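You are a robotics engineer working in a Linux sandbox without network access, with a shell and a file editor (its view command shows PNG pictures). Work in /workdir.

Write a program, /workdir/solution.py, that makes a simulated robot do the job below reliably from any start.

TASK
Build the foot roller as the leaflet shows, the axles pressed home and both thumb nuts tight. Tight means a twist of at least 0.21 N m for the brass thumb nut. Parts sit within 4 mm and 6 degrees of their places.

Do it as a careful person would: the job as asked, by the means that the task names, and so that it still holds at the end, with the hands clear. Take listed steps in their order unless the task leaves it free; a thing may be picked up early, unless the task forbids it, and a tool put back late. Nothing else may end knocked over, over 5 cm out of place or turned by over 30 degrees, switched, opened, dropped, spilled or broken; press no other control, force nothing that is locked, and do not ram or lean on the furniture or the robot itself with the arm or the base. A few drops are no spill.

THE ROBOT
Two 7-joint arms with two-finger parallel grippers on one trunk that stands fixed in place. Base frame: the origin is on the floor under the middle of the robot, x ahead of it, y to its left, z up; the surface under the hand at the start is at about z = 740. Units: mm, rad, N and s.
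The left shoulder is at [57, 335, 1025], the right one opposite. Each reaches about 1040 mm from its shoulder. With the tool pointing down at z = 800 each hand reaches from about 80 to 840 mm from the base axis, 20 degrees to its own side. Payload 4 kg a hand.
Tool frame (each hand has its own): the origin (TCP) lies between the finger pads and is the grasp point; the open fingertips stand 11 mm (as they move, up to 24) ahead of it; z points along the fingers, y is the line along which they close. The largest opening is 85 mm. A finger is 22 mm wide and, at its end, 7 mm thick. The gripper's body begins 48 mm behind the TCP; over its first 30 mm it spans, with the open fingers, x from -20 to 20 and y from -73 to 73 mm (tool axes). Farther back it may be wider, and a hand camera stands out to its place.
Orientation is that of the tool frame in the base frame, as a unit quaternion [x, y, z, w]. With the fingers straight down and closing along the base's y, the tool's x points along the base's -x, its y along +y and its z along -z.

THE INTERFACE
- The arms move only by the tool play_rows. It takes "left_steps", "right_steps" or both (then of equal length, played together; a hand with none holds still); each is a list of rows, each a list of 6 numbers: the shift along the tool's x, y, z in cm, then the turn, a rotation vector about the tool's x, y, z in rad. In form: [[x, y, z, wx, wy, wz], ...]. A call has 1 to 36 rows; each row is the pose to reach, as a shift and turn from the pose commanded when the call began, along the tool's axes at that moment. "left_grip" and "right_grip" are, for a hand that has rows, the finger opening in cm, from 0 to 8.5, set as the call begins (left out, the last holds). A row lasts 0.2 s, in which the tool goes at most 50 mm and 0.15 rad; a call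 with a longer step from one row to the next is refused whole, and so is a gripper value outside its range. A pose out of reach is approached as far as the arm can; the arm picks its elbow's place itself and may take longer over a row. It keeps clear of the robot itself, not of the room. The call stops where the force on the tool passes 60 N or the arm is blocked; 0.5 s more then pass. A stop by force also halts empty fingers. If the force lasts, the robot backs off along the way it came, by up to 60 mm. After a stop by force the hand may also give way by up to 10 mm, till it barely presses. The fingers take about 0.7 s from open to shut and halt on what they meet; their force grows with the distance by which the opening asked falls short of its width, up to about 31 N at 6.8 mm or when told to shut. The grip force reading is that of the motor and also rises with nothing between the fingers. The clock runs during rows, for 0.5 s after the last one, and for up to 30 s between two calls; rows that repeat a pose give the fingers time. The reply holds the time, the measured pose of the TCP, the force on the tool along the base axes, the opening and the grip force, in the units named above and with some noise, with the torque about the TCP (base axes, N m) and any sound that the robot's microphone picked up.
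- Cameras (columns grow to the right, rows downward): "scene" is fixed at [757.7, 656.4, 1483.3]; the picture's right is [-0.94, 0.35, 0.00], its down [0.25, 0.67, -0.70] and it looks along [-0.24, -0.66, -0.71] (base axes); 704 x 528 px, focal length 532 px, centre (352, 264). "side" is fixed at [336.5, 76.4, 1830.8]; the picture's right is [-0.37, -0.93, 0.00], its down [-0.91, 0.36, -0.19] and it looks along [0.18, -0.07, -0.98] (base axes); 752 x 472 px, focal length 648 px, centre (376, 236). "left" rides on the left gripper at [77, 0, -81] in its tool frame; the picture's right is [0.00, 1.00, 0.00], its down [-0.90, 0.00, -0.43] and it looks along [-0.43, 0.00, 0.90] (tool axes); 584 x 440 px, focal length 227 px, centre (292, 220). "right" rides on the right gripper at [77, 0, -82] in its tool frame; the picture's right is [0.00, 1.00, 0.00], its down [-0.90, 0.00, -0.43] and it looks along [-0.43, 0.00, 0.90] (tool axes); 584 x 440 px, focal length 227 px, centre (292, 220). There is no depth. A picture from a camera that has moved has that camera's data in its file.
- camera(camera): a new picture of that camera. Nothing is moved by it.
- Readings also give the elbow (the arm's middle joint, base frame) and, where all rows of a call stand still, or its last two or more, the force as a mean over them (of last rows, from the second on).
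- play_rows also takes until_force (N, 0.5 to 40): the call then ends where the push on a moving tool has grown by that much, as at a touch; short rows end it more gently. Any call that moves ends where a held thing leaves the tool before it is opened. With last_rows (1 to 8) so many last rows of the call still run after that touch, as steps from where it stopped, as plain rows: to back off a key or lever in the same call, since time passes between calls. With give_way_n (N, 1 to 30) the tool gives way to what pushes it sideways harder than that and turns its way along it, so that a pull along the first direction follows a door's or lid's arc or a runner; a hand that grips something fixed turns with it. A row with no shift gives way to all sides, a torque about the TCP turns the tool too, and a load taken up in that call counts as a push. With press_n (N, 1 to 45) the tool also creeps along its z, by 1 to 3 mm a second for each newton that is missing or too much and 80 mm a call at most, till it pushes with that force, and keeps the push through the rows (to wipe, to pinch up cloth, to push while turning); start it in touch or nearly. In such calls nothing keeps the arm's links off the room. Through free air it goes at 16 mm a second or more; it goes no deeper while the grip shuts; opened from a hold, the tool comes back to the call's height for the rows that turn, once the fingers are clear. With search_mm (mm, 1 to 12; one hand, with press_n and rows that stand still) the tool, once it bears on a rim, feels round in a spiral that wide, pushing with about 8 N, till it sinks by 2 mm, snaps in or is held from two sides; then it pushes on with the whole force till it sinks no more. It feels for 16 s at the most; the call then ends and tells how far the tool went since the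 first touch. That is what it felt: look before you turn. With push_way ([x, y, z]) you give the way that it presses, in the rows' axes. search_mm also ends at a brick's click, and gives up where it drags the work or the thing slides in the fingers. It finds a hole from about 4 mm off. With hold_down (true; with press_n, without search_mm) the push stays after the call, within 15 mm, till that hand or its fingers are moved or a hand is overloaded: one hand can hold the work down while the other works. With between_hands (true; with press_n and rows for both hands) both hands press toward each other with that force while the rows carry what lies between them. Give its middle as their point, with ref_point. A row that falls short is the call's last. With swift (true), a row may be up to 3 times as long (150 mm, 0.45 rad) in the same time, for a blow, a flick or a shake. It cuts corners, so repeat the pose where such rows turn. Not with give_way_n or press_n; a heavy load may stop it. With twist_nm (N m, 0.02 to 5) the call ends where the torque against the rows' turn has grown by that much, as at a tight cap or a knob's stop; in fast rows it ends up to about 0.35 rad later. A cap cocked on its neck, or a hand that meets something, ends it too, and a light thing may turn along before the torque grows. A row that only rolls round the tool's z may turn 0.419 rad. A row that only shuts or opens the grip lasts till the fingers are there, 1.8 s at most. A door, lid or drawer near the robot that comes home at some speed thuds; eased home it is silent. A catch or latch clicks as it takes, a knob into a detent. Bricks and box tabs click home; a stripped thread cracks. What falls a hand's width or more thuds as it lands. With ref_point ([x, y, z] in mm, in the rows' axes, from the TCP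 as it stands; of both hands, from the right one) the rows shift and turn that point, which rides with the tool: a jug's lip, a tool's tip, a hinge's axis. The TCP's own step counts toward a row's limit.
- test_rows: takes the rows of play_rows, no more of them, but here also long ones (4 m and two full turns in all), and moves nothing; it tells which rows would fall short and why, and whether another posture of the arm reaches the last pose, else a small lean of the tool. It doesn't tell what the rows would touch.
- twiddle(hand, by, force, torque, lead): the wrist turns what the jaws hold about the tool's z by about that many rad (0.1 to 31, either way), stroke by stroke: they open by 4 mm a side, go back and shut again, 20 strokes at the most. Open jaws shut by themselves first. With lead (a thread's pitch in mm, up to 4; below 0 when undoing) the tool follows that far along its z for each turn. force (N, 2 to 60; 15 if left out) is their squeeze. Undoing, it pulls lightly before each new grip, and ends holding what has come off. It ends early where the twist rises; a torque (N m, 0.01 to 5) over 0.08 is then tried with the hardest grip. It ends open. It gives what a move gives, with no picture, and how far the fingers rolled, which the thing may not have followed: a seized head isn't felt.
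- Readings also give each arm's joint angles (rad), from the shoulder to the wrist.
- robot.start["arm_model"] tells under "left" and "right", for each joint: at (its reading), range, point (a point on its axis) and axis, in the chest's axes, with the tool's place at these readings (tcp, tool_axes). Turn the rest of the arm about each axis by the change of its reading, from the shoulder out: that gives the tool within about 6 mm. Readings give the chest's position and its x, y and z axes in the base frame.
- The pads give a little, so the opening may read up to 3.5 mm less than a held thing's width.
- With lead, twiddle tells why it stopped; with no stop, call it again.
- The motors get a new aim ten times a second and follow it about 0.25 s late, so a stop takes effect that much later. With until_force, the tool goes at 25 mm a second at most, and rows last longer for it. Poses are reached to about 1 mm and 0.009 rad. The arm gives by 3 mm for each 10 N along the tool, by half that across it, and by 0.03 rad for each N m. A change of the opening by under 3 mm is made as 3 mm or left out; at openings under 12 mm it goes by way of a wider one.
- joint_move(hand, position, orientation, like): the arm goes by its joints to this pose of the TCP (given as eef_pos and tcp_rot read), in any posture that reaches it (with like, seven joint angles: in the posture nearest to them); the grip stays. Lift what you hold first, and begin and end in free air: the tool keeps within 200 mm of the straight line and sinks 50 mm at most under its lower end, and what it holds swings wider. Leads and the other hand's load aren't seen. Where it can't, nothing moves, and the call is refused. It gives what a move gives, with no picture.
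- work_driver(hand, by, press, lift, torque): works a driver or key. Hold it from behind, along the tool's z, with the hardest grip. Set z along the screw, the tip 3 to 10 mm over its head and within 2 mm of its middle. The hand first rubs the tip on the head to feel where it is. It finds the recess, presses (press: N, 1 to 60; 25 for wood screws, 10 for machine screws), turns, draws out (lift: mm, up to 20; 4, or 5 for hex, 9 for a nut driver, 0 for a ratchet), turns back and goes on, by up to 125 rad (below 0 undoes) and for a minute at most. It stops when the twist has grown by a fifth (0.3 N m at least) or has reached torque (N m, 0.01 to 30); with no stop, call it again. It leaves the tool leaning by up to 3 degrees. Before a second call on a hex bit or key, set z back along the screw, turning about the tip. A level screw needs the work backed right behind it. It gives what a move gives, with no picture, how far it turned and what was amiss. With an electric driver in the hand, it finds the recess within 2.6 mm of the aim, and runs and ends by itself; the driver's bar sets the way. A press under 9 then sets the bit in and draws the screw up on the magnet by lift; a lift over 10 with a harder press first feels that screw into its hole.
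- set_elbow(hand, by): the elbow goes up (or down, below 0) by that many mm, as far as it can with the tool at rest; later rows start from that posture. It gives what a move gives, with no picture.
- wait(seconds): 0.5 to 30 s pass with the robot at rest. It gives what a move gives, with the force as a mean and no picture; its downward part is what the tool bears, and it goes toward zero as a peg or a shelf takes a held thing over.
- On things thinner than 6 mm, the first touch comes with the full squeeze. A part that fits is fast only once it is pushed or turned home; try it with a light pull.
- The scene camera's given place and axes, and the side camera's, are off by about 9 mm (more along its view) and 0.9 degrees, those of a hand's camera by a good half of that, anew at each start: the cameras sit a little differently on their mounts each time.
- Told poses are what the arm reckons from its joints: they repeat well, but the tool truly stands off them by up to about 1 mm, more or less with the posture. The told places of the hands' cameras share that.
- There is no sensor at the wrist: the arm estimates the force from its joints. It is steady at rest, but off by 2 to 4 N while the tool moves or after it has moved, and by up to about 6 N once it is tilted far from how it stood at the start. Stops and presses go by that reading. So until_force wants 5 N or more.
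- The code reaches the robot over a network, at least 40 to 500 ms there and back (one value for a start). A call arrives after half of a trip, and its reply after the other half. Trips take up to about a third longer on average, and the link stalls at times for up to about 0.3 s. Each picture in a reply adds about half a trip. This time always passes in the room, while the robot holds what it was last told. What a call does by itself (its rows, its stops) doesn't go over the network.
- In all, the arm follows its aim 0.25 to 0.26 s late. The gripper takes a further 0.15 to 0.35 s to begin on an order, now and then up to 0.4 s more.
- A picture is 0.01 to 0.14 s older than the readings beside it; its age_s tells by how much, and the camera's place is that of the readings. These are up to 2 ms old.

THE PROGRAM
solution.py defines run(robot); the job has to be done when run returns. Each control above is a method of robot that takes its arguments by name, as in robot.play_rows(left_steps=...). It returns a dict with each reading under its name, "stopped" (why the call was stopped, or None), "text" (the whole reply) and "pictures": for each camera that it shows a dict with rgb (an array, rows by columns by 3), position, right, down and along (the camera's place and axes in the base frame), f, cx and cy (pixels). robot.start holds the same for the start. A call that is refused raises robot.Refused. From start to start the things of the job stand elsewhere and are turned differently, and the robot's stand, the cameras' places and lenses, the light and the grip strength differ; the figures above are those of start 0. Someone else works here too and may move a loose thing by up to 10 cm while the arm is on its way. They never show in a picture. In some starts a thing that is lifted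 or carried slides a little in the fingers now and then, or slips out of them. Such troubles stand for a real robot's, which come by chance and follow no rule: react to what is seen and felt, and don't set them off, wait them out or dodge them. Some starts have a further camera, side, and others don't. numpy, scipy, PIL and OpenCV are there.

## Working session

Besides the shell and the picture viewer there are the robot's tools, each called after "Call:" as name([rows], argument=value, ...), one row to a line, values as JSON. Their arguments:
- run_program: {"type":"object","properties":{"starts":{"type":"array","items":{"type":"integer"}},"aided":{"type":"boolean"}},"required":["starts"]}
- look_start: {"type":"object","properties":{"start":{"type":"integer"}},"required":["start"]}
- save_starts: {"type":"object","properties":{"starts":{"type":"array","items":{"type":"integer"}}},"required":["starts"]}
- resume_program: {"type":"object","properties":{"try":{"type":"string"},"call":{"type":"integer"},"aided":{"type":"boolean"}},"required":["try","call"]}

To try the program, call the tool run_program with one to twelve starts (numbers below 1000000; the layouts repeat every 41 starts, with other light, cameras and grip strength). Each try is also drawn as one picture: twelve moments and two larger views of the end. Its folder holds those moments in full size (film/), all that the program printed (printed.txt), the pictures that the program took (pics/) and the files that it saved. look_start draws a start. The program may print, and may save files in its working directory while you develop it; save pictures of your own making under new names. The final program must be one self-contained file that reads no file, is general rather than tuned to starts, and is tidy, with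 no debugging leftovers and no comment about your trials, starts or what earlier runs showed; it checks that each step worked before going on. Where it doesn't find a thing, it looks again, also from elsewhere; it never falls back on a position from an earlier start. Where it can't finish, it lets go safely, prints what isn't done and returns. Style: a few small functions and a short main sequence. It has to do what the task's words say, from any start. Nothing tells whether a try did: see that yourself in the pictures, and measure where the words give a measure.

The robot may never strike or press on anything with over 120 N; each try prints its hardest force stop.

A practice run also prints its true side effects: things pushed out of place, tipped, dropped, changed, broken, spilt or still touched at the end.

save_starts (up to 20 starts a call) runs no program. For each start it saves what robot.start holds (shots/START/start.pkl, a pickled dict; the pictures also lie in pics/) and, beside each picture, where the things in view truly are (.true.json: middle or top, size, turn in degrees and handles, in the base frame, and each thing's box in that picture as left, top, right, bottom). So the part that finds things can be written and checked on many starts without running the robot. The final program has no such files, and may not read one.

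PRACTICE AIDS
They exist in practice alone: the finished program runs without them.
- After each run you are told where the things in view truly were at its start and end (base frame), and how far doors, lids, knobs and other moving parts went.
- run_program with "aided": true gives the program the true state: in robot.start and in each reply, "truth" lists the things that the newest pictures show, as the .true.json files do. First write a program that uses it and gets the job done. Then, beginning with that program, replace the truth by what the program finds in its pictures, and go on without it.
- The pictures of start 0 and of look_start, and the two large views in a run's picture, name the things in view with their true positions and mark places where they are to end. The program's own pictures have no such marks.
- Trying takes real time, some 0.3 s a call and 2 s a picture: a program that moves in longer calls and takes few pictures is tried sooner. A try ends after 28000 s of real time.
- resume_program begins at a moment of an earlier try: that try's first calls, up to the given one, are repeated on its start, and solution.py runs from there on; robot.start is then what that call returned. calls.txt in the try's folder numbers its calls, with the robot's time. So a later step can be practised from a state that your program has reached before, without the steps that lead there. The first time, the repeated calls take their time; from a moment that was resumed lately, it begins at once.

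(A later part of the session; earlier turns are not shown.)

View /workdir/dev/v.jpg

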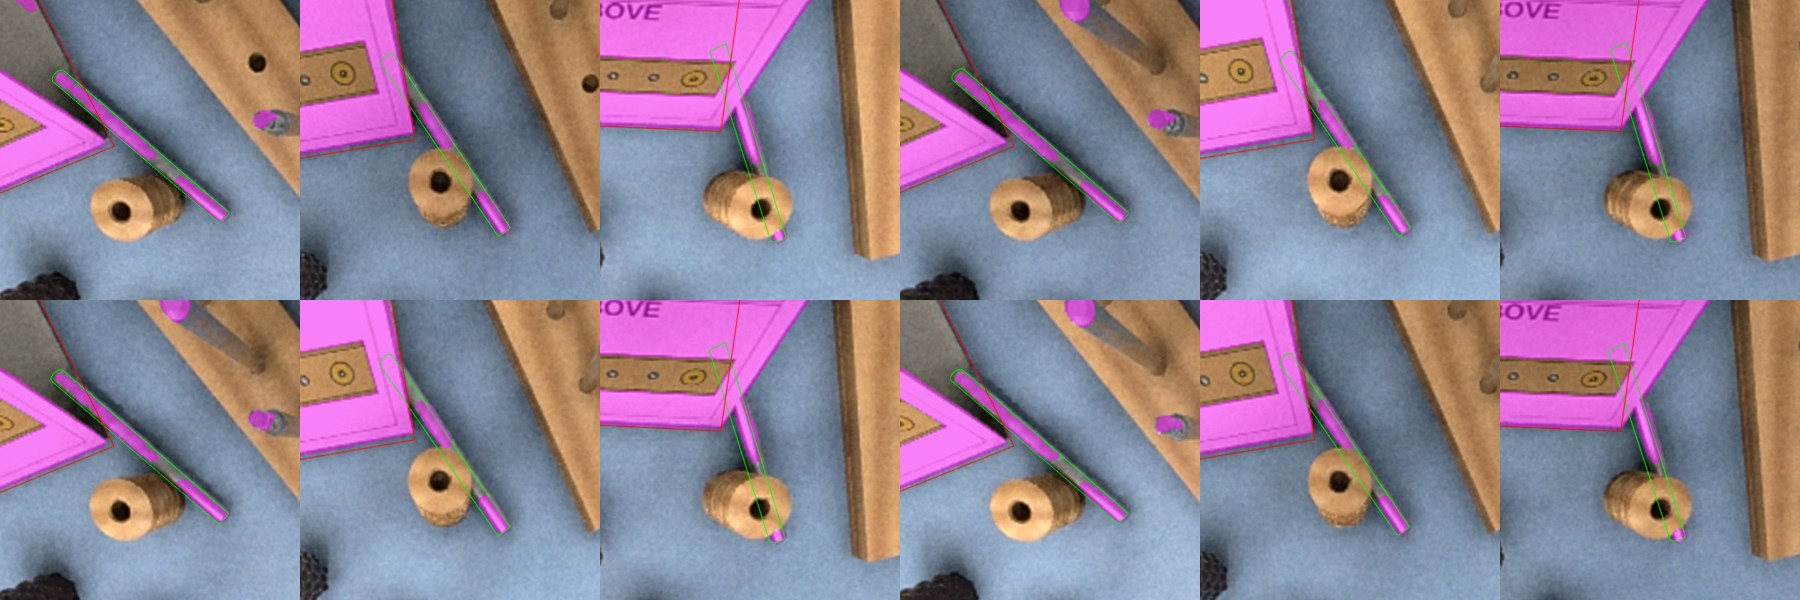

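```bash
cd /workdir && wc -l src/*.py && cat src/a_head.py src/b_geom.py src/c_pic.py
```

```text
   60 src/a_head.py
  270 src/b_geom.py
   85 src/c_pic.py
  176 src/d_fit.py
   88 src/e_find.py
  136 src/f_hand.py
  357 src/g_world.py
  545 src/h_job.py
   12 src/z_main.py
 1729 total
"""Builds the foot roller of the leaflet with two arms and their hand cameras.

The hands survey the table and calibrate their cameras on a wooden board. Then every part is
looked at again, picked, measured in the fingers, brought to its seat and checked there. After
any trouble the table is surveyed anew; a part that has fallen over is stood up first.
Lengths are in mm and angles in rad, in the base frame unless a comment says otherwise.
"""
import itertools
import re
from collections import Counter
from contextlib import contextmanager, suppress
from dataclasses import dataclass, field, replace
from functools import cached_property, lru_cache

import cv2
import numpy as np
from scipy.optimize import least_squares, minimize
from scipy.spatial.transform import Rotation

# ---------------------------------------------------------------- the kit and the robot

TABLE = 740.0
UP = np.array([0.0, 0.0, 1.0])
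SIZE = {  # length, width, height
    "frame": (260, 64, 18), "post": (10, 10, 155), "bar": (260, 52, 16), "axle": (10, 10, 133),
    "pale": (35, 35, 54), "dark": (35, 35, 54), "red": (35, 35, 36), "nut": (27, 27, 12),
    "holder": (148, 40, 8), "socket": (18, 18, 42), "leaflet": (420, 195, 265),
}
STEPS = {  # the leaflet's steps in their order: kind of part, its seats, parts on each seat
    "axle": ((-1, 0, 1), 1), "pale": ((-2, 2), 2), "dark": ((-1, 1), 2), "red": ((0,), 3),
    "bar": ((0,), 1), "nut": ((-2, 2), 1),
}
ROLLERS = ("pale", "dark", "red")
BORED = ROLLERS + ("nut",)
COLOUR = {"frame": "wood", "bar": "wood", "pale": "wood", "dark": "dark", "red": "red", "nut": "brass",
          "axle": "steel", "post": "steel"}
PITCH, SOCKET_PITCH = 47.0, 50.0  # between the seats of the frame (-2 to 2) and of the holder
AXLE_FOOT, BAR_FOOT, POST_TOP = TABLE + 6, TABLE + 127, TABLE + 155
NUT_FOOT, THREAD = TABLE + 149, 1.0  # a nut on the start of its thread, and that thread's pitch
RUN_DOWN = 12 * np.pi             # the nut's turn from there down to the bar
TORQUE, LEAST_TORQUE = 0.45, 0.3  # N m: what a nut is given, and what will do where the pads slip

GRIP_HEIGHT = {"pale": 32, "dark": 32, "red": 14, "nut": 2, "bar": 2, "axle": 100}  # fingertips over the foot
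TRAVEL = POST_TOP + 12            # on the way, an empty hand stays over the posts
CARRY = TABLE + 62                # and a load over the rollers on the table
LEANS = (0.0, 0.15, -0.15, 0.3, -0.3, 0.45, -0.45, 0.6, 0.75)
SHOULDER = {"left": np.array([57.0, 335.0, 1025.0]), "right": np.array([57.0, -335.0, 1025.0])}
OTHER = {"left": "right", "right": "left"}
UPPER_ARM, FOREARM, WRIST_TO_TCP = 421.0, 314.5, 309.5
LONGEST_SPAN = UPPER_ARM + FOREARM - 14


class Trouble(Exception):
    """A step did not go as it should."""


class Moved(Trouble):
    """A part is not as it was last seen, and the hand has touched nothing."""


# ---------------------------------------------------------------- geometry

def unit(angle):
    return np.array([np.cos(angle), np.sin(angle), 0.0])


def wrap(angle, period=2 * np.pi):
    return (angle + period / 2) % period - period / 2


def flat(vector):
    return float(np.hypot(vector[0], vector[1]))


def at_height(point, z):
    """The point, or the pose, at another height."""
    return np.r_[point[:2], z, point[3:]]


def turned(points, yaw):
    return points @ np.array([unit(yaw), unit(yaw + np.pi / 2), UP])


def tool_axes(heading, lean):
    """Fingers down with the camera side toward heading; lean tips the fingers that way too."""
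    ahead = unit(heading)
    x, z = np.cos(lean) * ahead + np.sin(lean) * UP, np.sin(lean) * ahead - np.cos(lean) * UP
    return np.array([x, [ahead[1], -ahead[0], 0.0], z]).T


@lru_cache(maxsize=None)
def rays(count):
    """Level directions all round."""
    return np.array([unit(angle) for angle in np.arange(count) * 2 * np.pi / count])


def patch(reach, cell):
    """A level square of points round the origin."""
    ticks = np.arange(-(reach // cell), reach // cell + 1) * cell
    return np.stack(np.meshgrid(ticks, ticks, [0.0], indexing="ij"), -1)[:, :, 0]


@lru_cache(maxsize=None)
def around(reach):
    """Fine level shifts up to this length."""
    shifts = patch(reach, 0.3)
    return shifts[np.linalg.norm(shifts, axis=-1) <= reach]


def surface(box, cell=8.0):
    """Points on a box that is given by its x, y and z ranges."""
    ticks = [np.linspace(a, b, int(abs(b - a) / cell) + 2) for a, b in box]
    grid = np.stack(np.meshgrid(*ticks, indexing="ij"), -1)
    inner = np.zeros(grid.shape[:3], bool)
    inner[1:-1, 1:-1, 1:-1] = True
    return grid[~inner]


def spaced(poses, step):
    """Poses at equal steps along this line of poses. A radian of turn counts as 320 mm."""
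    legs = np.diff(poses, axis=0)
    lengths = np.maximum(np.linalg.norm(legs[:, :3], axis=1), 320 * np.linalg.norm(legs[:, 3:], axis=1))
    way = np.r_[0, np.cumsum(lengths + 1e-6)]
    ticks = np.linspace(0, way[-1], int(way[-1] / step) + 2)
    return np.array([np.interp(ticks, way, column) for column in np.transpose(poses)]).T


def on_side(kind):
    """The size of a part that lies on its side."""
    length, width, height = SIZE[kind]
    return (height, width, length) if length == width else (length, height, width)


@dataclass(eq=False)
class Thing:
    """A box or a cylinder, and the parts that ride on it, placed along its own axes."""
    kind: str
    at: np.ndarray                # the middle of its underside
    yaw: float = 0.0
    size: tuple = None
    pitch: float = 0.0            # how steeply it rises along its length
    parts: list = field(default_factory=list)

    def __post_init__(self):
        self.at, self.size = np.array(self.at, float), self.size or SIZE[self.kind]

    @property
    def is_round(self):
        return self.size[0] == self.size[1]

    @property
    def is_lying(self):
        return self.size == on_side(self.kind)

    @property
    def is_fallen(self):
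        return self.is_lying or self.pitch != 0

    @property
    def top(self):
        return self.at[2] + self.size[2] + self.size[0] / 2 * abs(np.sin(self.pitch))

    @property
    def middle(self):
        return self.at - self.size[2] / 2 * tool_axes(self.yaw, self.pitch)[:, 2]

    def place(self, along, across=0.0, up=0.0):
        return self.at + turned(np.array([along, across, up]), self.yaw)

    def pieces(self):
        return [self] + [Thing(part.kind, self.place(*part.at), self.yaw, part.size) for part in self.parts]

    def distance(self, points):
        """Signed distance of the points from its outline, seen from above."""
        if self.is_round:
            return np.hypot(points[..., 0] - self.at[0], points[..., 1] - self.at[1]) - self.size[0] / 2
        half = np.array([self.size[0] * np.cos(self.pitch), self.size[1]]) / 2
        beyond = np.abs(turned(points - self.at, -self.yaw)[..., :2]) - half
        return np.linalg.norm(np.maximum(beyond, 0), axis=-1) + np.minimum(beyond.max(-1), 0)

    def corners(self):
        local = np.array(list(itertools.product((-1, 1), repeat=3)))
        if SIZE[self.kind][0] == SIZE[self.kind][1]:
            local = np.r_[rays(12) - UP, rays(12) + UP][:, ::-1 if self.is_lying else 1]
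        return self.middle + (local * self.size / 2) @ tool_axes(self.yaw, self.pitch).T

    def points(self):
        local = surface([(-side / 2, side / 2) for side in self.size])
        return self.middle + local @ tool_axes(self.yaw, self.pitch).T


# ---------------------------------------------------------------- arm, gripper and ways to hold a part

def bearing(side, point):
    return float(np.arctan2(point[1] - SHOULDER[side][1], point[0] - SHOULDER[side][0]))


def outward(side, radius, angle, z, lean):
    """The pose this far from the shoulder, facing away from it. A pose is the TCP's x, y and z, a heading and a lean."""
    return np.r_[at_height(SHOULDER[side] + radius * unit(angle), z), angle, lean]


def at_rest(side):
    return outward(side, 210, 0.0, 1080, 0.0)


def wrist_of(pose):
    return pose[:3] - WRIST_TO_TCP * tool_axes(*pose[3:])[:, 2]


def span(side, pose):
    return np.linalg.norm(wrist_of(pose) - SHOULDER[side])


def reaches(side, pose):
    """Whether the arm, elbow up, holds this pose well inside the ranges of its joints."""
    (_, y, z), wrist, length = tool_axes(*pose[3:]).T, wrist_of(pose), span(side, pose)
    if not 270 < length < LONGEST_SPAN or wrist[0] < 150:
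        return False
    angle = bearing(side, wrist)
    slope = np.arcsin((wrist[2] - SHOULDER[side][2]) / length)
    slope -= np.arccos((length ** 2 + FOREARM ** 2 - UPPER_ARM ** 2) / (2 * length * FOREARM))
    forearm = np.cos(slope) * unit(angle) + np.sin(slope) * UP
    bend = np.arccos(forearm @ z)
    hinge = np.cross(forearm, z) / max(np.sin(bend), 1e-6)
    return bool(0.15 < bend < 1.93 and hinge @ unit(angle + np.pi / 2) > 0.3
                and -y @ hinge > np.cos(2.6 if bend > 0.35 else 1.9) and abs(pose[3] - angle) < 2.7)


def eased(pose):
    """The pose with a steep lean taken back; the arm travels in such poses."""
    return pose * [1, 1, 1, 1, abs(pose[4]) < 0.8]


def fingertip(opening):
    """How far the fingertips stand ahead of the TCP."""
    return np.sqrt(57.2 ** 2 - (opening / 2 - 6) ** 2) - 33.0


def gripper_boxes(opening):
    """The hand as boxes in its tool frame."""
    half, tip = opening / 2, fingertip(opening)
    wide = max(68, half + 33)
    boxes = [((-20, 20), (-wide, wide), (-105, -50)), ((-36, 36), (-36, 36), (-260, -105)),
             ((-56, -29), (-15, 15), (-124, -85)), ((64, 102), (-15, 15), (-122, -84)),
             ((36, 70), (-6, 6), (-128, -105)), ((36, 85), (-47, 47), (-176, -134))]
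    for s in (-1, 1):
        boxes += [((-11, 11), (s * half, s * (half + 7)), (tip - 6, tip)),
                  ((-11, 11), (s * half, s * (half + 14)), (tip - 39, tip - 6)),
                  ((-16, 16), (s * half, s * min(half + 42, 76)), (-50, tip - 39))]
    return boxes


@lru_cache(maxsize=None)
def gripper_points(opening):
    """Points on the hand and the wrist, in the tool frame."""
    wrist = surface(((-50, 50), (-50, 50), (-360, -240)), 14)
    return np.concatenate([wrist] + [surface(box) for box in gripper_boxes(opening)])


def sidestep(side, pose):
    """The pose, raised and halfway to the arm's own side. A hand comes and goes by it while the other is at work."""
    return np.r_[pose[0], (pose[1] + SHOULDER[side][1]) / 2, TRAVEL + 50, pose[3:]]


def crowding(side, pose, other):
    """The cost of how near this arm, on its way from rest to the pose, comes to the other arm,
    whose hand stands upright at that point and rolls."""
    arm, room = np.linspace(SHOULDER[OTHER[side]], other, 16)[:, None, :2], 50.0
    for step in spaced([pose, sidestep(side, pose), at_rest(side)], 60):
        own = np.linspace(SHOULDER[side], wrist_of(step), 16)[:, :2]
        hand = (step[:3] - other + gripper_points(50) @ tool_axes(*step[3:]).T)[:, :2]
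        room = min(room, np.linalg.norm(own - arm, axis=-1).min() - 160, np.linalg.norm(hand, axis=-1).min() - 125)
        if room < 0:
            return np.inf
    return 2 - room / 25


@dataclass(eq=False)
class Hold:
    """How a part sits in a hand."""
    kind: str
    size: tuple
    lean: float                   # the hand's lean at which the part is level
    middle: np.ndarray            # in the tool frame
    along: float                  # the grip's way from the middle of the part
    yaw: float                    # against the hand's heading
    width: float
    opening: float                # of the fingers as they come and go
    cost: float

    def pose(self, part, heading, height=None):
        """The pose near this heading that holds the part where it is, or with its underside at this height."""
        if not part.is_round:
            heading += wrap(part.yaw - self.yaw - heading, np.pi)
        lean = self.lean + part.pitch * np.cos(heading - part.yaw)
        lift = 0 if height is None else height - part.at[2]
        return np.r_[part.middle + lift * UP - tool_axes(heading, lean) @ self.middle, heading, lean]

    def stood_up(self):
        """The same grip on a lying cylinder, with the hand tipped so that it stands. None if that is too far."""
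        if self.size == SIZE[self.kind][::-1] and self.lean < -0.4 and not self.yaw:
            return replace(self, size=SIZE[self.kind], lean=self.lean + np.pi / 2)


def hold_of(part, lean, along=0.0, yaw=0.0, gap=14.0):
    """The hold at this lean, so far from the middle of the part; with a yaw, aslant or by its ends."""
    width, (ahead, _, up) = np.abs([np.sin(yaw), np.cos(yaw)]) @ part.size[:2], tool_axes(0, lean)
    aside = np.clip(14 * np.sin(lean), -9, 9)
    height = (1.2 if part.is_lying else GRIP_HEIGHT[part.kind]) + (11 - abs(aside)) * abs(np.sin(lean))
    middle = np.array([-aside, 0, fingertip(width)]) + (part.size[2] / 2 - height) * up - along * ahead
    cost = 2 * lean ** 2 + abs(along) / 25 + (14 - gap) / 4 + 4 * abs(np.sin(2 * yaw))
    return Hold(part.kind, part.size, lean, middle, along, yaw, width, width + gap, cost)


def holds(part):
    """The ways to take a part as it stands or lies. One that leans is not fit to be stood up at once."""
    leans, alongs = LEANS, [0.0]
    if part.is_fallen:
        leans = (0.0, 0.3, -0.3, 0.45, 0.75) + (() if part.pitch else (-0.45, -0.6))
    if part.size[0] > 100:
        alongs = [0.0, 15.0, -15.0, 30.0, -30.0, 45.0, -45.0] + [60.0, -60.0] * (part.kind == "axle")
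    elif part.is_lying and part.kind in ROLLERS:
        alongs = [part.size[0] / 7]
    ways = [hold_of(part, lean, along, gap=gap) for lean in leans for along in alongs for gap in (14.0, 6.0)]
    if part.is_lying and part.size[0] < 60:
        ways += [hold_of(part, lean, yaw=turn * np.pi / 8) for lean in leans for turn in (4, 1, -1, 2, -2, 3, -3)]
    return ways


# ---------------------------------------------------------------- pictures

def shows(stuff, warm, red, light):
    """Where these tints are those of the stuff."""
    brass = (warm > 0.55) & ((red < 0.33 * warm) | ((warm - red > 0.76) & (red < 0.45 * warm)))
    brown = (red > np.maximum(0.53 * warm, 0.15)) & (light < -0.1)
    return {
        "table": (warm < 0.14) & (light > -0.6),
        "wood": (warm > 0.62) & (red < 0.54 * warm) & (light > -1.1) & ~brass,
        "red": (warm > 0.55) & (red > 0.68 * warm),
        "dark": (warm < 0.9) & (red < 0.52) & ((light < -1.1) | brown),
        "brass": brass,
        "grey": (warm > 0.08) & (warm < 0.33) & (light < -0.3),
        "steel": (warm > 0.16) & (warm < 0.5) & (light > -0.25),
    }[stuff]


class Picture:
    """A hand camera's picture. mount is that camera's own correction (mm, mrad), shared by all
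    its pictures, so that a later calibration also mends the earlier ones."""

    def __init__(self, shot, mount, tcp, axes, opening):
        self.rgb = np.asarray(shot["rgb"], np.float32)
        self.focal, self.middle = shot["f"], np.array([shot["cx"], shot["cy"]]) - 0.5
        self.told_origin = np.asarray(shot["position"], float)
        self.told_axes = Rotation.from_matrix(np.array([shot["right"], shot["down"], shot["along"]]).T).as_matrix()
        self.mount, self.tcp, self.axes, self.opening, self.masks = mount, tcp, axes, opening, {}

    def camera(self):
        turn = cv2.Rodrigues(self.mount[3:] / 1000)[0]
        return self.told_origin + self.told_axes @ self.mount[:3], self.told_axes @ turn

    def project(self, points):
        origin, axes = self.camera()
        local = (np.asarray(points) - origin) @ axes
        return self.middle + self.focal * local[..., :2] / np.maximum(local[..., 2:], 5)

    def sample(self, image, points):
        pixels = np.atleast_2d(self.project(points)).astype(np.float32)
        return cv2.remap(image, pixels[..., 0], pixels[..., 1], cv2.INTER_LINEAR)

    def view(self, blockers=()):
        """1 where neither the hand's own fingers nor these things block the view."""
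        mask = np.ones(self.rgb.shape[:2], np.float32)
        fingers = [self.tcp + np.array(list(itertools.product(*box))) @ self.axes.T
                   for box in gripper_boxes(self.opening) if max(box[2]) > -60]
        for corners in fingers + [thing.corners() for thing in blockers]:
            cv2.fillConvexPoly(mask, cv2.convexHull(self.project(corners).astype(np.int32)), 0)
        return cv2.erode(mask, np.ones((7, 7), np.uint8))

    @cached_property
    def tints(self):
        """Log ratios red/blue and red/green and log brightness, all against the blue table top."""
        logs = np.log(cv2.GaussianBlur(self.rgb, (0, 0), 1.0) + 4)
        lit = logs[logs[..., 2] > np.percentile(logs[..., 2], 40)]
        warmth = lit[:, 0] - lit[:, 2]
        logs = logs - np.median(lit[warmth <= np.percentile(warmth, 20)], axis=0)
        return logs[..., 0] - logs[..., 2], logs[..., 0] - logs[..., 1], logs.mean(-1)

    def mask(self, stuff):
        """1 where the picture has the colour of this stuff, bores and highlights in it included."""
        if stuff not in self.masks:
            mask = shows(stuff, *self.tints).astype(np.uint8)
            if stuff == "steel":
                mask = cv2.dilate(cv2.erode(mask, np.ones((3, 3))), cv2.getStructuringElement(cv2.MORPH_ELLIPSE, (5, 5)))
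            if stuff != "table":
                rims = cv2.findContours(mask, cv2.RETR_LIST, cv2.CHAIN_APPROX_SIMPLE)[0]
                cv2.fillPoly(mask, [rim for rim in rims if 0 < cv2.contourArea(rim, oriented=True) < 900], 1)
            self.masks[stuff] = mask
        return self.masks[stuff].astype(np.float32)

    @cached_property
    def bare(self):
        """1 where bare table shows."""
        return self.mask("table") * self.view()

    def edges(self, kind):
        """An image that falls by about 1 across the outline of this kind of thing."""
        smooth = cv2.GaussianBlur(self.rgb, (0, 0), 0.7)
        if kind == "holder":
            return -np.log(smooth[..., 2] + 4)
        wood = smooth[..., 0][self.mask("wood") > 0]
        return (smooth[..., 0] / (np.percentile(wood, 70) if wood.size else 180.0)) ** 2
```

```bash
cd /workdir && cat src/d_fit.py src/e_find.py
```

```text
# ---------------------------------------------------------------- exact places from edges

@lru_cache(maxsize=None)
def outline(kind):
    """Points on the edges of a thing's top face, and at each the way off that face."""
    length, width, height = SIZE[kind]
    points, ways = [], []
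    for s in (-1, 1):
        for t in np.linspace(-1, 1, 28):
            points.append([t * (length / 2 - 7), s * width / 2, 0])
            ways.append([0, s, 0])
        for t in np.linspace(-1, 1, 10):
            points.append([s * length / 2, t * (width / 2 - 7), 0])
            ways.append([s, 0, 0])
    for seat in {"bar": range(-2, 3), "frame": range(-1, 2), "holder": []}[kind]:
        points += list((3.5 if abs(seat) == 2 else 5.6) * rays(12) + [seat * PITCH, 0, 0])
        ways += list(-rays(12))
    return np.array(points) + height * UP, np.array(ways, float)


def seen_outline(thing, picture):
    """The outline where the thing now is. The holder shows its foot on the side toward the camera."""
    points, ways = (turned(part, thing.yaw) for part in outline(thing.kind))
    points = points + thing.at
    if thing.kind == "holder":
        points[((picture.told_origin - points) * ways).sum(1) > 0, 2] = TABLE
    return points, ways


def trace(picture, image, view, points, ways, reach):
    """Looks across each edge point for the sharpest fall of image.
    Returns the pixels found, the directions searched, which points are in view and which show a fall."""
    pixels = picture.project(points)
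    ahead = picture.project(points + 0.2 * ways) - pixels
    along = picture.project(points + 0.2 * np.cross(ways, UP)) - pixels
    across = along[:, ::-1] * [-1, 1]
    across *= (np.sign((across * ahead).sum(1)) / (np.linalg.norm(across, axis=1) + 1e-9))[:, None]
    steps = np.arange(-reach - 1, reach + 1.01, 0.5)
    lines = (pixels[:, None] + steps[:, None] * across[:, None]).astype(np.float32)
    seen = cv2.remap(view, lines[..., 0], lines[..., 1], cv2.INTER_LINEAR).min(1) > 0.99
    profile = cv2.remap(image, lines[..., 0], lines[..., 1], cv2.INTER_CUBIC, borderMode=cv2.BORDER_REPLICATE)
    fall = profile[:, :-2] - profile[:, 2:]
    best, each = np.clip(fall.argmax(1), 1, fall.shape[1] - 2), np.arange(len(points))
    before, peak, after = (fall[each, best + k] for k in (-1, 0, 1))
    offset = steps[best + 1] + 0.25 * np.clip((after - before) / np.maximum(2 * peak - before - after, 1e-6), -1, 1)
    return pixels + offset[:, None] * across, across, seen, seen & (peak > 0.05) & (peak >= np.maximum(before, after))


def fit(thing, pictures, blockers=(), reaches=(6, 3, 2), mount=None):
    """Moves the thing, and the camera's mount if given, till its outline lies on the edges in the
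    pictures. Returns how many points of the outline then match and how many are in view."""
    images = [(picture, picture.edges(thing.kind), picture.view(blockers)) for picture in pictures]
    start = np.r_[thing.at[:2], thing.yaw * 100, [] if mount is None else mount]

    def misfits(values, found):
        thing.at, thing.yaw = at_height(values[:2], thing.at[2]), values[2] / 100
        if mount is not None:
            mount[:] = values[3:]
        return np.concatenate([((picture.project(seen_outline(thing, picture)[0]) - pixels) * across).sum(1)[good]
                               for picture, (pixels, across, _, good) in zip(pictures, found)])

    values = start
    for reach in reaches:
        found = [trace(*image, *seen_outline(thing, image[0]), reach) for image in images]
        values = least_squares(lambda v: np.r_[misfits(v, found), (v - start) / 15], values,
                               loss="cauchy", f_scale=reach / 4, max_nfev=12, diff_step=1e-6).x
        errors = misfits(values, found)
    return int((np.abs(errors) < 0.8).sum()), int(sum(seen.sum() for _, _, seen, _ in found))


def refit(thing, pictures, blockers):
    """Finds a board or the holder again near where it was. Tells whether its edges are there."""
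    for reaches in ((4, 2, 2), (16, 10, 5, 3, 2)):
        trial = replace(thing)
        matched, seen = fit(trial, pictures, blockers, reaches)
        if matched >= max(16, 0.55 * seen):
            thing.at, thing.yaw = trial.at, trial.yaw
            return True
    return False


def fit_bore(thing, pictures, shifts, least=0.2):
    """Moves an upright roller or nut by the shift at which its dark bore shows best. Tells whether it shows."""
    radius, chamfer = (3.1, 0.5) if thing.kind == "nut" else (5.8, 1.4)
    middles = at_height(thing.at, thing.top - chamfer) + shifts

    def contrast(picture):
        shade = np.log(picture.rgb[..., 0] + 15)
        return sum(np.sign(off) * picture.sample(shade, middles[:, None] + (radius + off) * rays(24)).mean(1)
                   for off in (-1.8, -0.6, 0.6, 1.8)) / 2

    score, first = np.median([contrast(picture) for picture in pictures], axis=0), pictures[0]
    face = middles[score.argmax()] + (radius + 4) * rays(16)
    glares = thing.kind == "nut" and first.sample(first.rgb, face)[..., :2].mean() > 245
    found = score.max() > least and (glares or first.sample(first.mask(COLOUR[thing.kind]), face).mean() > 0.4)
    if found:
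        thing.at = thing.at + shifts[score.argmax()]
    return found


# ---------------------------------------------------------------- poses from silhouettes

def lookalikes(kind, known):
    return [piece for piece in known if COLOUR.get(piece.kind) in (COLOUR[kind], None)]


def evidence(thing, pictures, known):
    """Each picture with an image that is 1 where it has the thing's colour, -1 where it has not,
    and 0 where known things leave that open."""
    stuff, alike = COLOUR[thing.kind], lookalikes(thing.kind, known)
    hiding = [piece for piece in known if piece.top > thing.at[2] + 1]
    return [(picture, picture.mask(stuff) * picture.view(alike) - (1 - picture.mask(stuff)) * picture.view(hiding))
            for picture in pictures]


def taken_in(thing, layers, scale=1.0):
    """The sum of the pictures' images over the thing's silhouettes."""
    corners, total = scale * thing.corners() + (1 - scale) * thing.middle, 0.0
    for picture, image in layers:
        hull = cv2.convexHull(picture.project(corners).astype(np.float32))[:, 0]
        low, high = np.maximum([hull.min(0) - 2, hull.max(0) + 3], 0).astype(int)
        window = image[low[1]:high[1], low[0]:high[0]]
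        if window.size:
            shape = np.zeros(window.shape, np.uint8)
            cv2.fillConvexPoly(shape, np.round((hull - low) * 16).astype(np.int32), 255, cv2.LINE_AA, 4)
            total += float((window * shape).sum()) / 255
    return total


def cover(thing, pictures, known):
    """From -1 to 1, how well the pictures show the thing's colour where it is. 0 if it is hidden."""
    layers = evidence(thing, pictures, known)
    return taken_in(thing, layers, 0.85) / (taken_in(thing, [(picture, abs(image)) for picture, image in layers], 0.85) + 60)


def fit_shape(thing, layers, free=3):
    """Changes the first so many of x, y, yaw, z and pitch till the silhouettes take in the most evidence.
    Returns that sum and the thing in its new pose."""
    def moved(values):
        x, y, yaw, z, pitch = np.r_[values, np.zeros(5 - free)] / [1, 1, thing.size[0] / 2, 1, thing.size[0] / 2]
        return replace(thing, at=thing.at + [x, y, z], yaw=thing.yaw + yaw, pitch=thing.pitch + pitch)

    best = minimize(lambda values: -taken_in(moved(values), layers), np.zeros(free), method="Nelder-Mead",
                    options={"initial_simplex": 7 * np.eye(free + 1, free) - 1.5, "xatol": 0.2, "fatol": np.inf})
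    return -best.fun, moved(best.x)


def looks_fallen(thing, pictures, known):
    """Whether a roller that seems to stand has rather the silhouettes of a lying one."""
    layers = evidence(thing, pictures, known)
    lying = max(fit_shape(Thing(thing.kind, thing.at, turn, on_side(thing.kind)), layers)[0] for turn in (0, 1, 2))
    return lying > 1.15 * fit_shape(thing, layers, 2)[0] + 20


def fit_stray(rough, pictures, known):
    """How a part near this rough place stands, lies or leans on something. None if there is no such part."""
    kind, layers = rough.kind, evidence(rough, pictures, known)
    levels = [TABLE] + [piece.top for piece in known if piece.kind in ("frame", "bar") and piece.distance(rough.at) < 15]
    turns = np.arange(0, np.pi, np.pi / 4) if rough.is_round else [0.0]
    ways = [(SIZE[kind], 0.0)] + [(on_side(kind), turn) for turn in turns]
    score, part = max((fit_shape(Thing(kind, at_height(rough.at, z), rough.yaw + turn, size), layers)
                       for z in levels for size, turn in ways), key=lambda pair: pair[0])
    area = taken_in(part, [(picture, picture.view()) for picture in pictures])
    if not part.is_round and any(piece.distance(part.points()).min() < 5 for piece in known):
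        better, tilted = max((fit_shape(replace(part, pitch=pitch), layers, 5) for pitch in (-0.25, 0.0, 0.25)),
                             key=lambda pair: pair[0])
        lowest = tilted.corners()[:, 2].min()
        if better > score + 0.06 * area and abs(tilted.pitch) * part.size[0] > 6 and abs(lowest - TABLE) < 30:
            tilted.at[2] += max(0, TABLE - lowest)
            score, part = better, tilted
    if kind == "bar" and not part.is_fallen and not refit(part, pictures, known):
        part.pitch = 1e-3         # its edges do not fit, so it is not level
    stands_out = taken_in(part, layers, 1.8) < 1.2 * score and flat(part.at - rough.at) < 40 + part.size[0] / 4
    return part if score > 0.2 * area and stands_out and cover(part, pictures, known) > 0.35 else None


# ---------------------------------------------------------------- finding things on the table

CELL = 3.0
GRID = np.stack(np.meshgrid(np.arange(150, 1100, CELL), np.arange(-780, 780, CELL), [0.0], indexing="ij"), -1)[:, :, 0]


def cell_of(points):
    return tuple(np.clip(np.round((points - GRID[0, 0])[..., :2] / CELL).astype(int), 0, np.array(GRID.shape[:2]) - 1).T)


def table_map(pictures, stuff, heights, blockers=()):
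    """For each spot of the table, how surely this stuff is over it at all these heights (0 to 1).
    Near views count most."""
    total, weights = 0.0, 1e-3
    planes = [GRID + (TABLE + height) * UP for height in heights]
    for picture in pictures:
        layers = np.dstack([picture.mask(stuff), picture.view(blockers)])
        share, weight = np.min([picture.sample(layers, plane) for plane in planes], axis=0).transpose(2, 0, 1)
        weight = weight * (400 ** 2 / ((planes[0] - picture.told_origin) ** 2).sum(-1)) ** 2
        total, weights = total + weight * share, weights + weight
    return (total / weights).astype(np.float32)


def find_shape(votes, shape, yaws, area=True, rim=7.0):
    """The best place in the area for this shape: votes inside it and none right around it."""
    points, best = patch(flat(shape.size) / 2 + rim, CELL), (-9.0, None)
    for yaw in yaws:
        distance = Thing(shape.kind, np.zeros(3), yaw, shape.size).distance(points)
        inside, around = distance < -1.5, (distance >= 0) & (distance < rim)
        if shape.kind == "leaflet":
            around &= turned(points, -yaw)[..., 1] < 0
        score = area * cv2.filter2D(votes, -1, (inside / inside.sum() - around / around.sum()).astype(np.float32))
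        if score.max() > best[0]:
            at = at_height(GRID[np.unravel_index(score.argmax(), score.shape)], TABLE)
            best = float(score.max()), Thing(shape.kind, at, yaw, shape.size)
    return best


def find_all(votes, shape, least, most=6, area=True):
    """All places where this shape scores at least so much, with their scores, the best first."""
    votes, found = votes.copy(), []
    for _ in range(most):
        score, thing = find_shape(votes, shape, [0.0] if shape.is_round else np.arange(0, np.pi, 0.045), area)
        if score < least:
            break
        votes[thing.distance(GRID) < 7] = 0
        found.append((score, thing))
    return found


def find_table(pictures):
    """How far inside the table's outline each spot is; below 0 outside."""
    bare = cv2.morphologyEx((table_map(pictures, "table", [0]) > 0.5).astype(np.uint8), cv2.MORPH_OPEN, np.ones((5, 5)))
    rims = cv2.findContours(bare, cv2.RETR_EXTERNAL, cv2.CHAIN_APPROX_SIMPLE)[0]
    top = cv2.fillConvexPoly(np.zeros_like(bare), cv2.convexHull(max(rims, key=cv2.contourArea)), 1)
    return CELL * (cv2.distanceTransform(top, cv2.DIST_L2, 5) - cv2.distanceTransform(1 - top, cv2.DIST_L2, 5))


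def find_leaflet(pictures):
    """The leaflet, as steps that rise from its lower edge. That edge has bare table before and beside it."""
    length, depth, height = SIZE["leaflet"]
    hidden = 1 - np.max([table_map([picture], "table", [0]) for picture in pictures], axis=0)
    score, strip = find_shape(hidden, Thing("leaflet", np.zeros(3), 0, (length, 70, 0)),
                              np.arange(-0.9, 0.9, 0.04) - np.pi / 2, rim=15)
    steps = [Thing("leaflet", [0, 12 * k, 0], size=(length, depth - 24 * k, height * (k + 1) / 6)) for k in range(6)]
    return [Thing("leaflet", strip.place(0, depth / 2 - 35), strip.yaw, (length, depth, 5), parts=steps)] * (score > 0.6)


def nearest(pictures, thing, count):
    return sorted(pictures, key=lambda picture: flat(picture.told_origin - thing.at))[:count]


def find_boards(pictures, kinds, blockers, level=TABLE):
    """The frame and the bar. They differ in width and holes, so their edges tell which is which."""
    votes = table_map(pictures, "wood", [level + 17 - TABLE], blockers)
    spots = [spot for _, spot in find_all(votes, Thing("frame", np.zeros(3)), 0.3, len(kinds))]

    def tried(spot, kind):
        boards = {picture: Thing(kind, at_height(spot.at, level), spot.yaw) for picture in nearest(pictures, spot, 4)}
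        return max(((fit(board, [picture], blockers, (10, 5, 3, 2))[0], board) for picture, board in boards.items()),
                   key=lambda pair: pair[0])

    fits = {(spot, kind): tried(spot, kind) for spot in spots for kind in kinds}
    choices = [[fits[pair] for pair in zip(spots, order)] for order in itertools.permutations(kinds)]
    best = max(choices, key=lambda choice: sum(matched for matched, _ in choice))
    return [board for matched, board in best if matched > 30]
```

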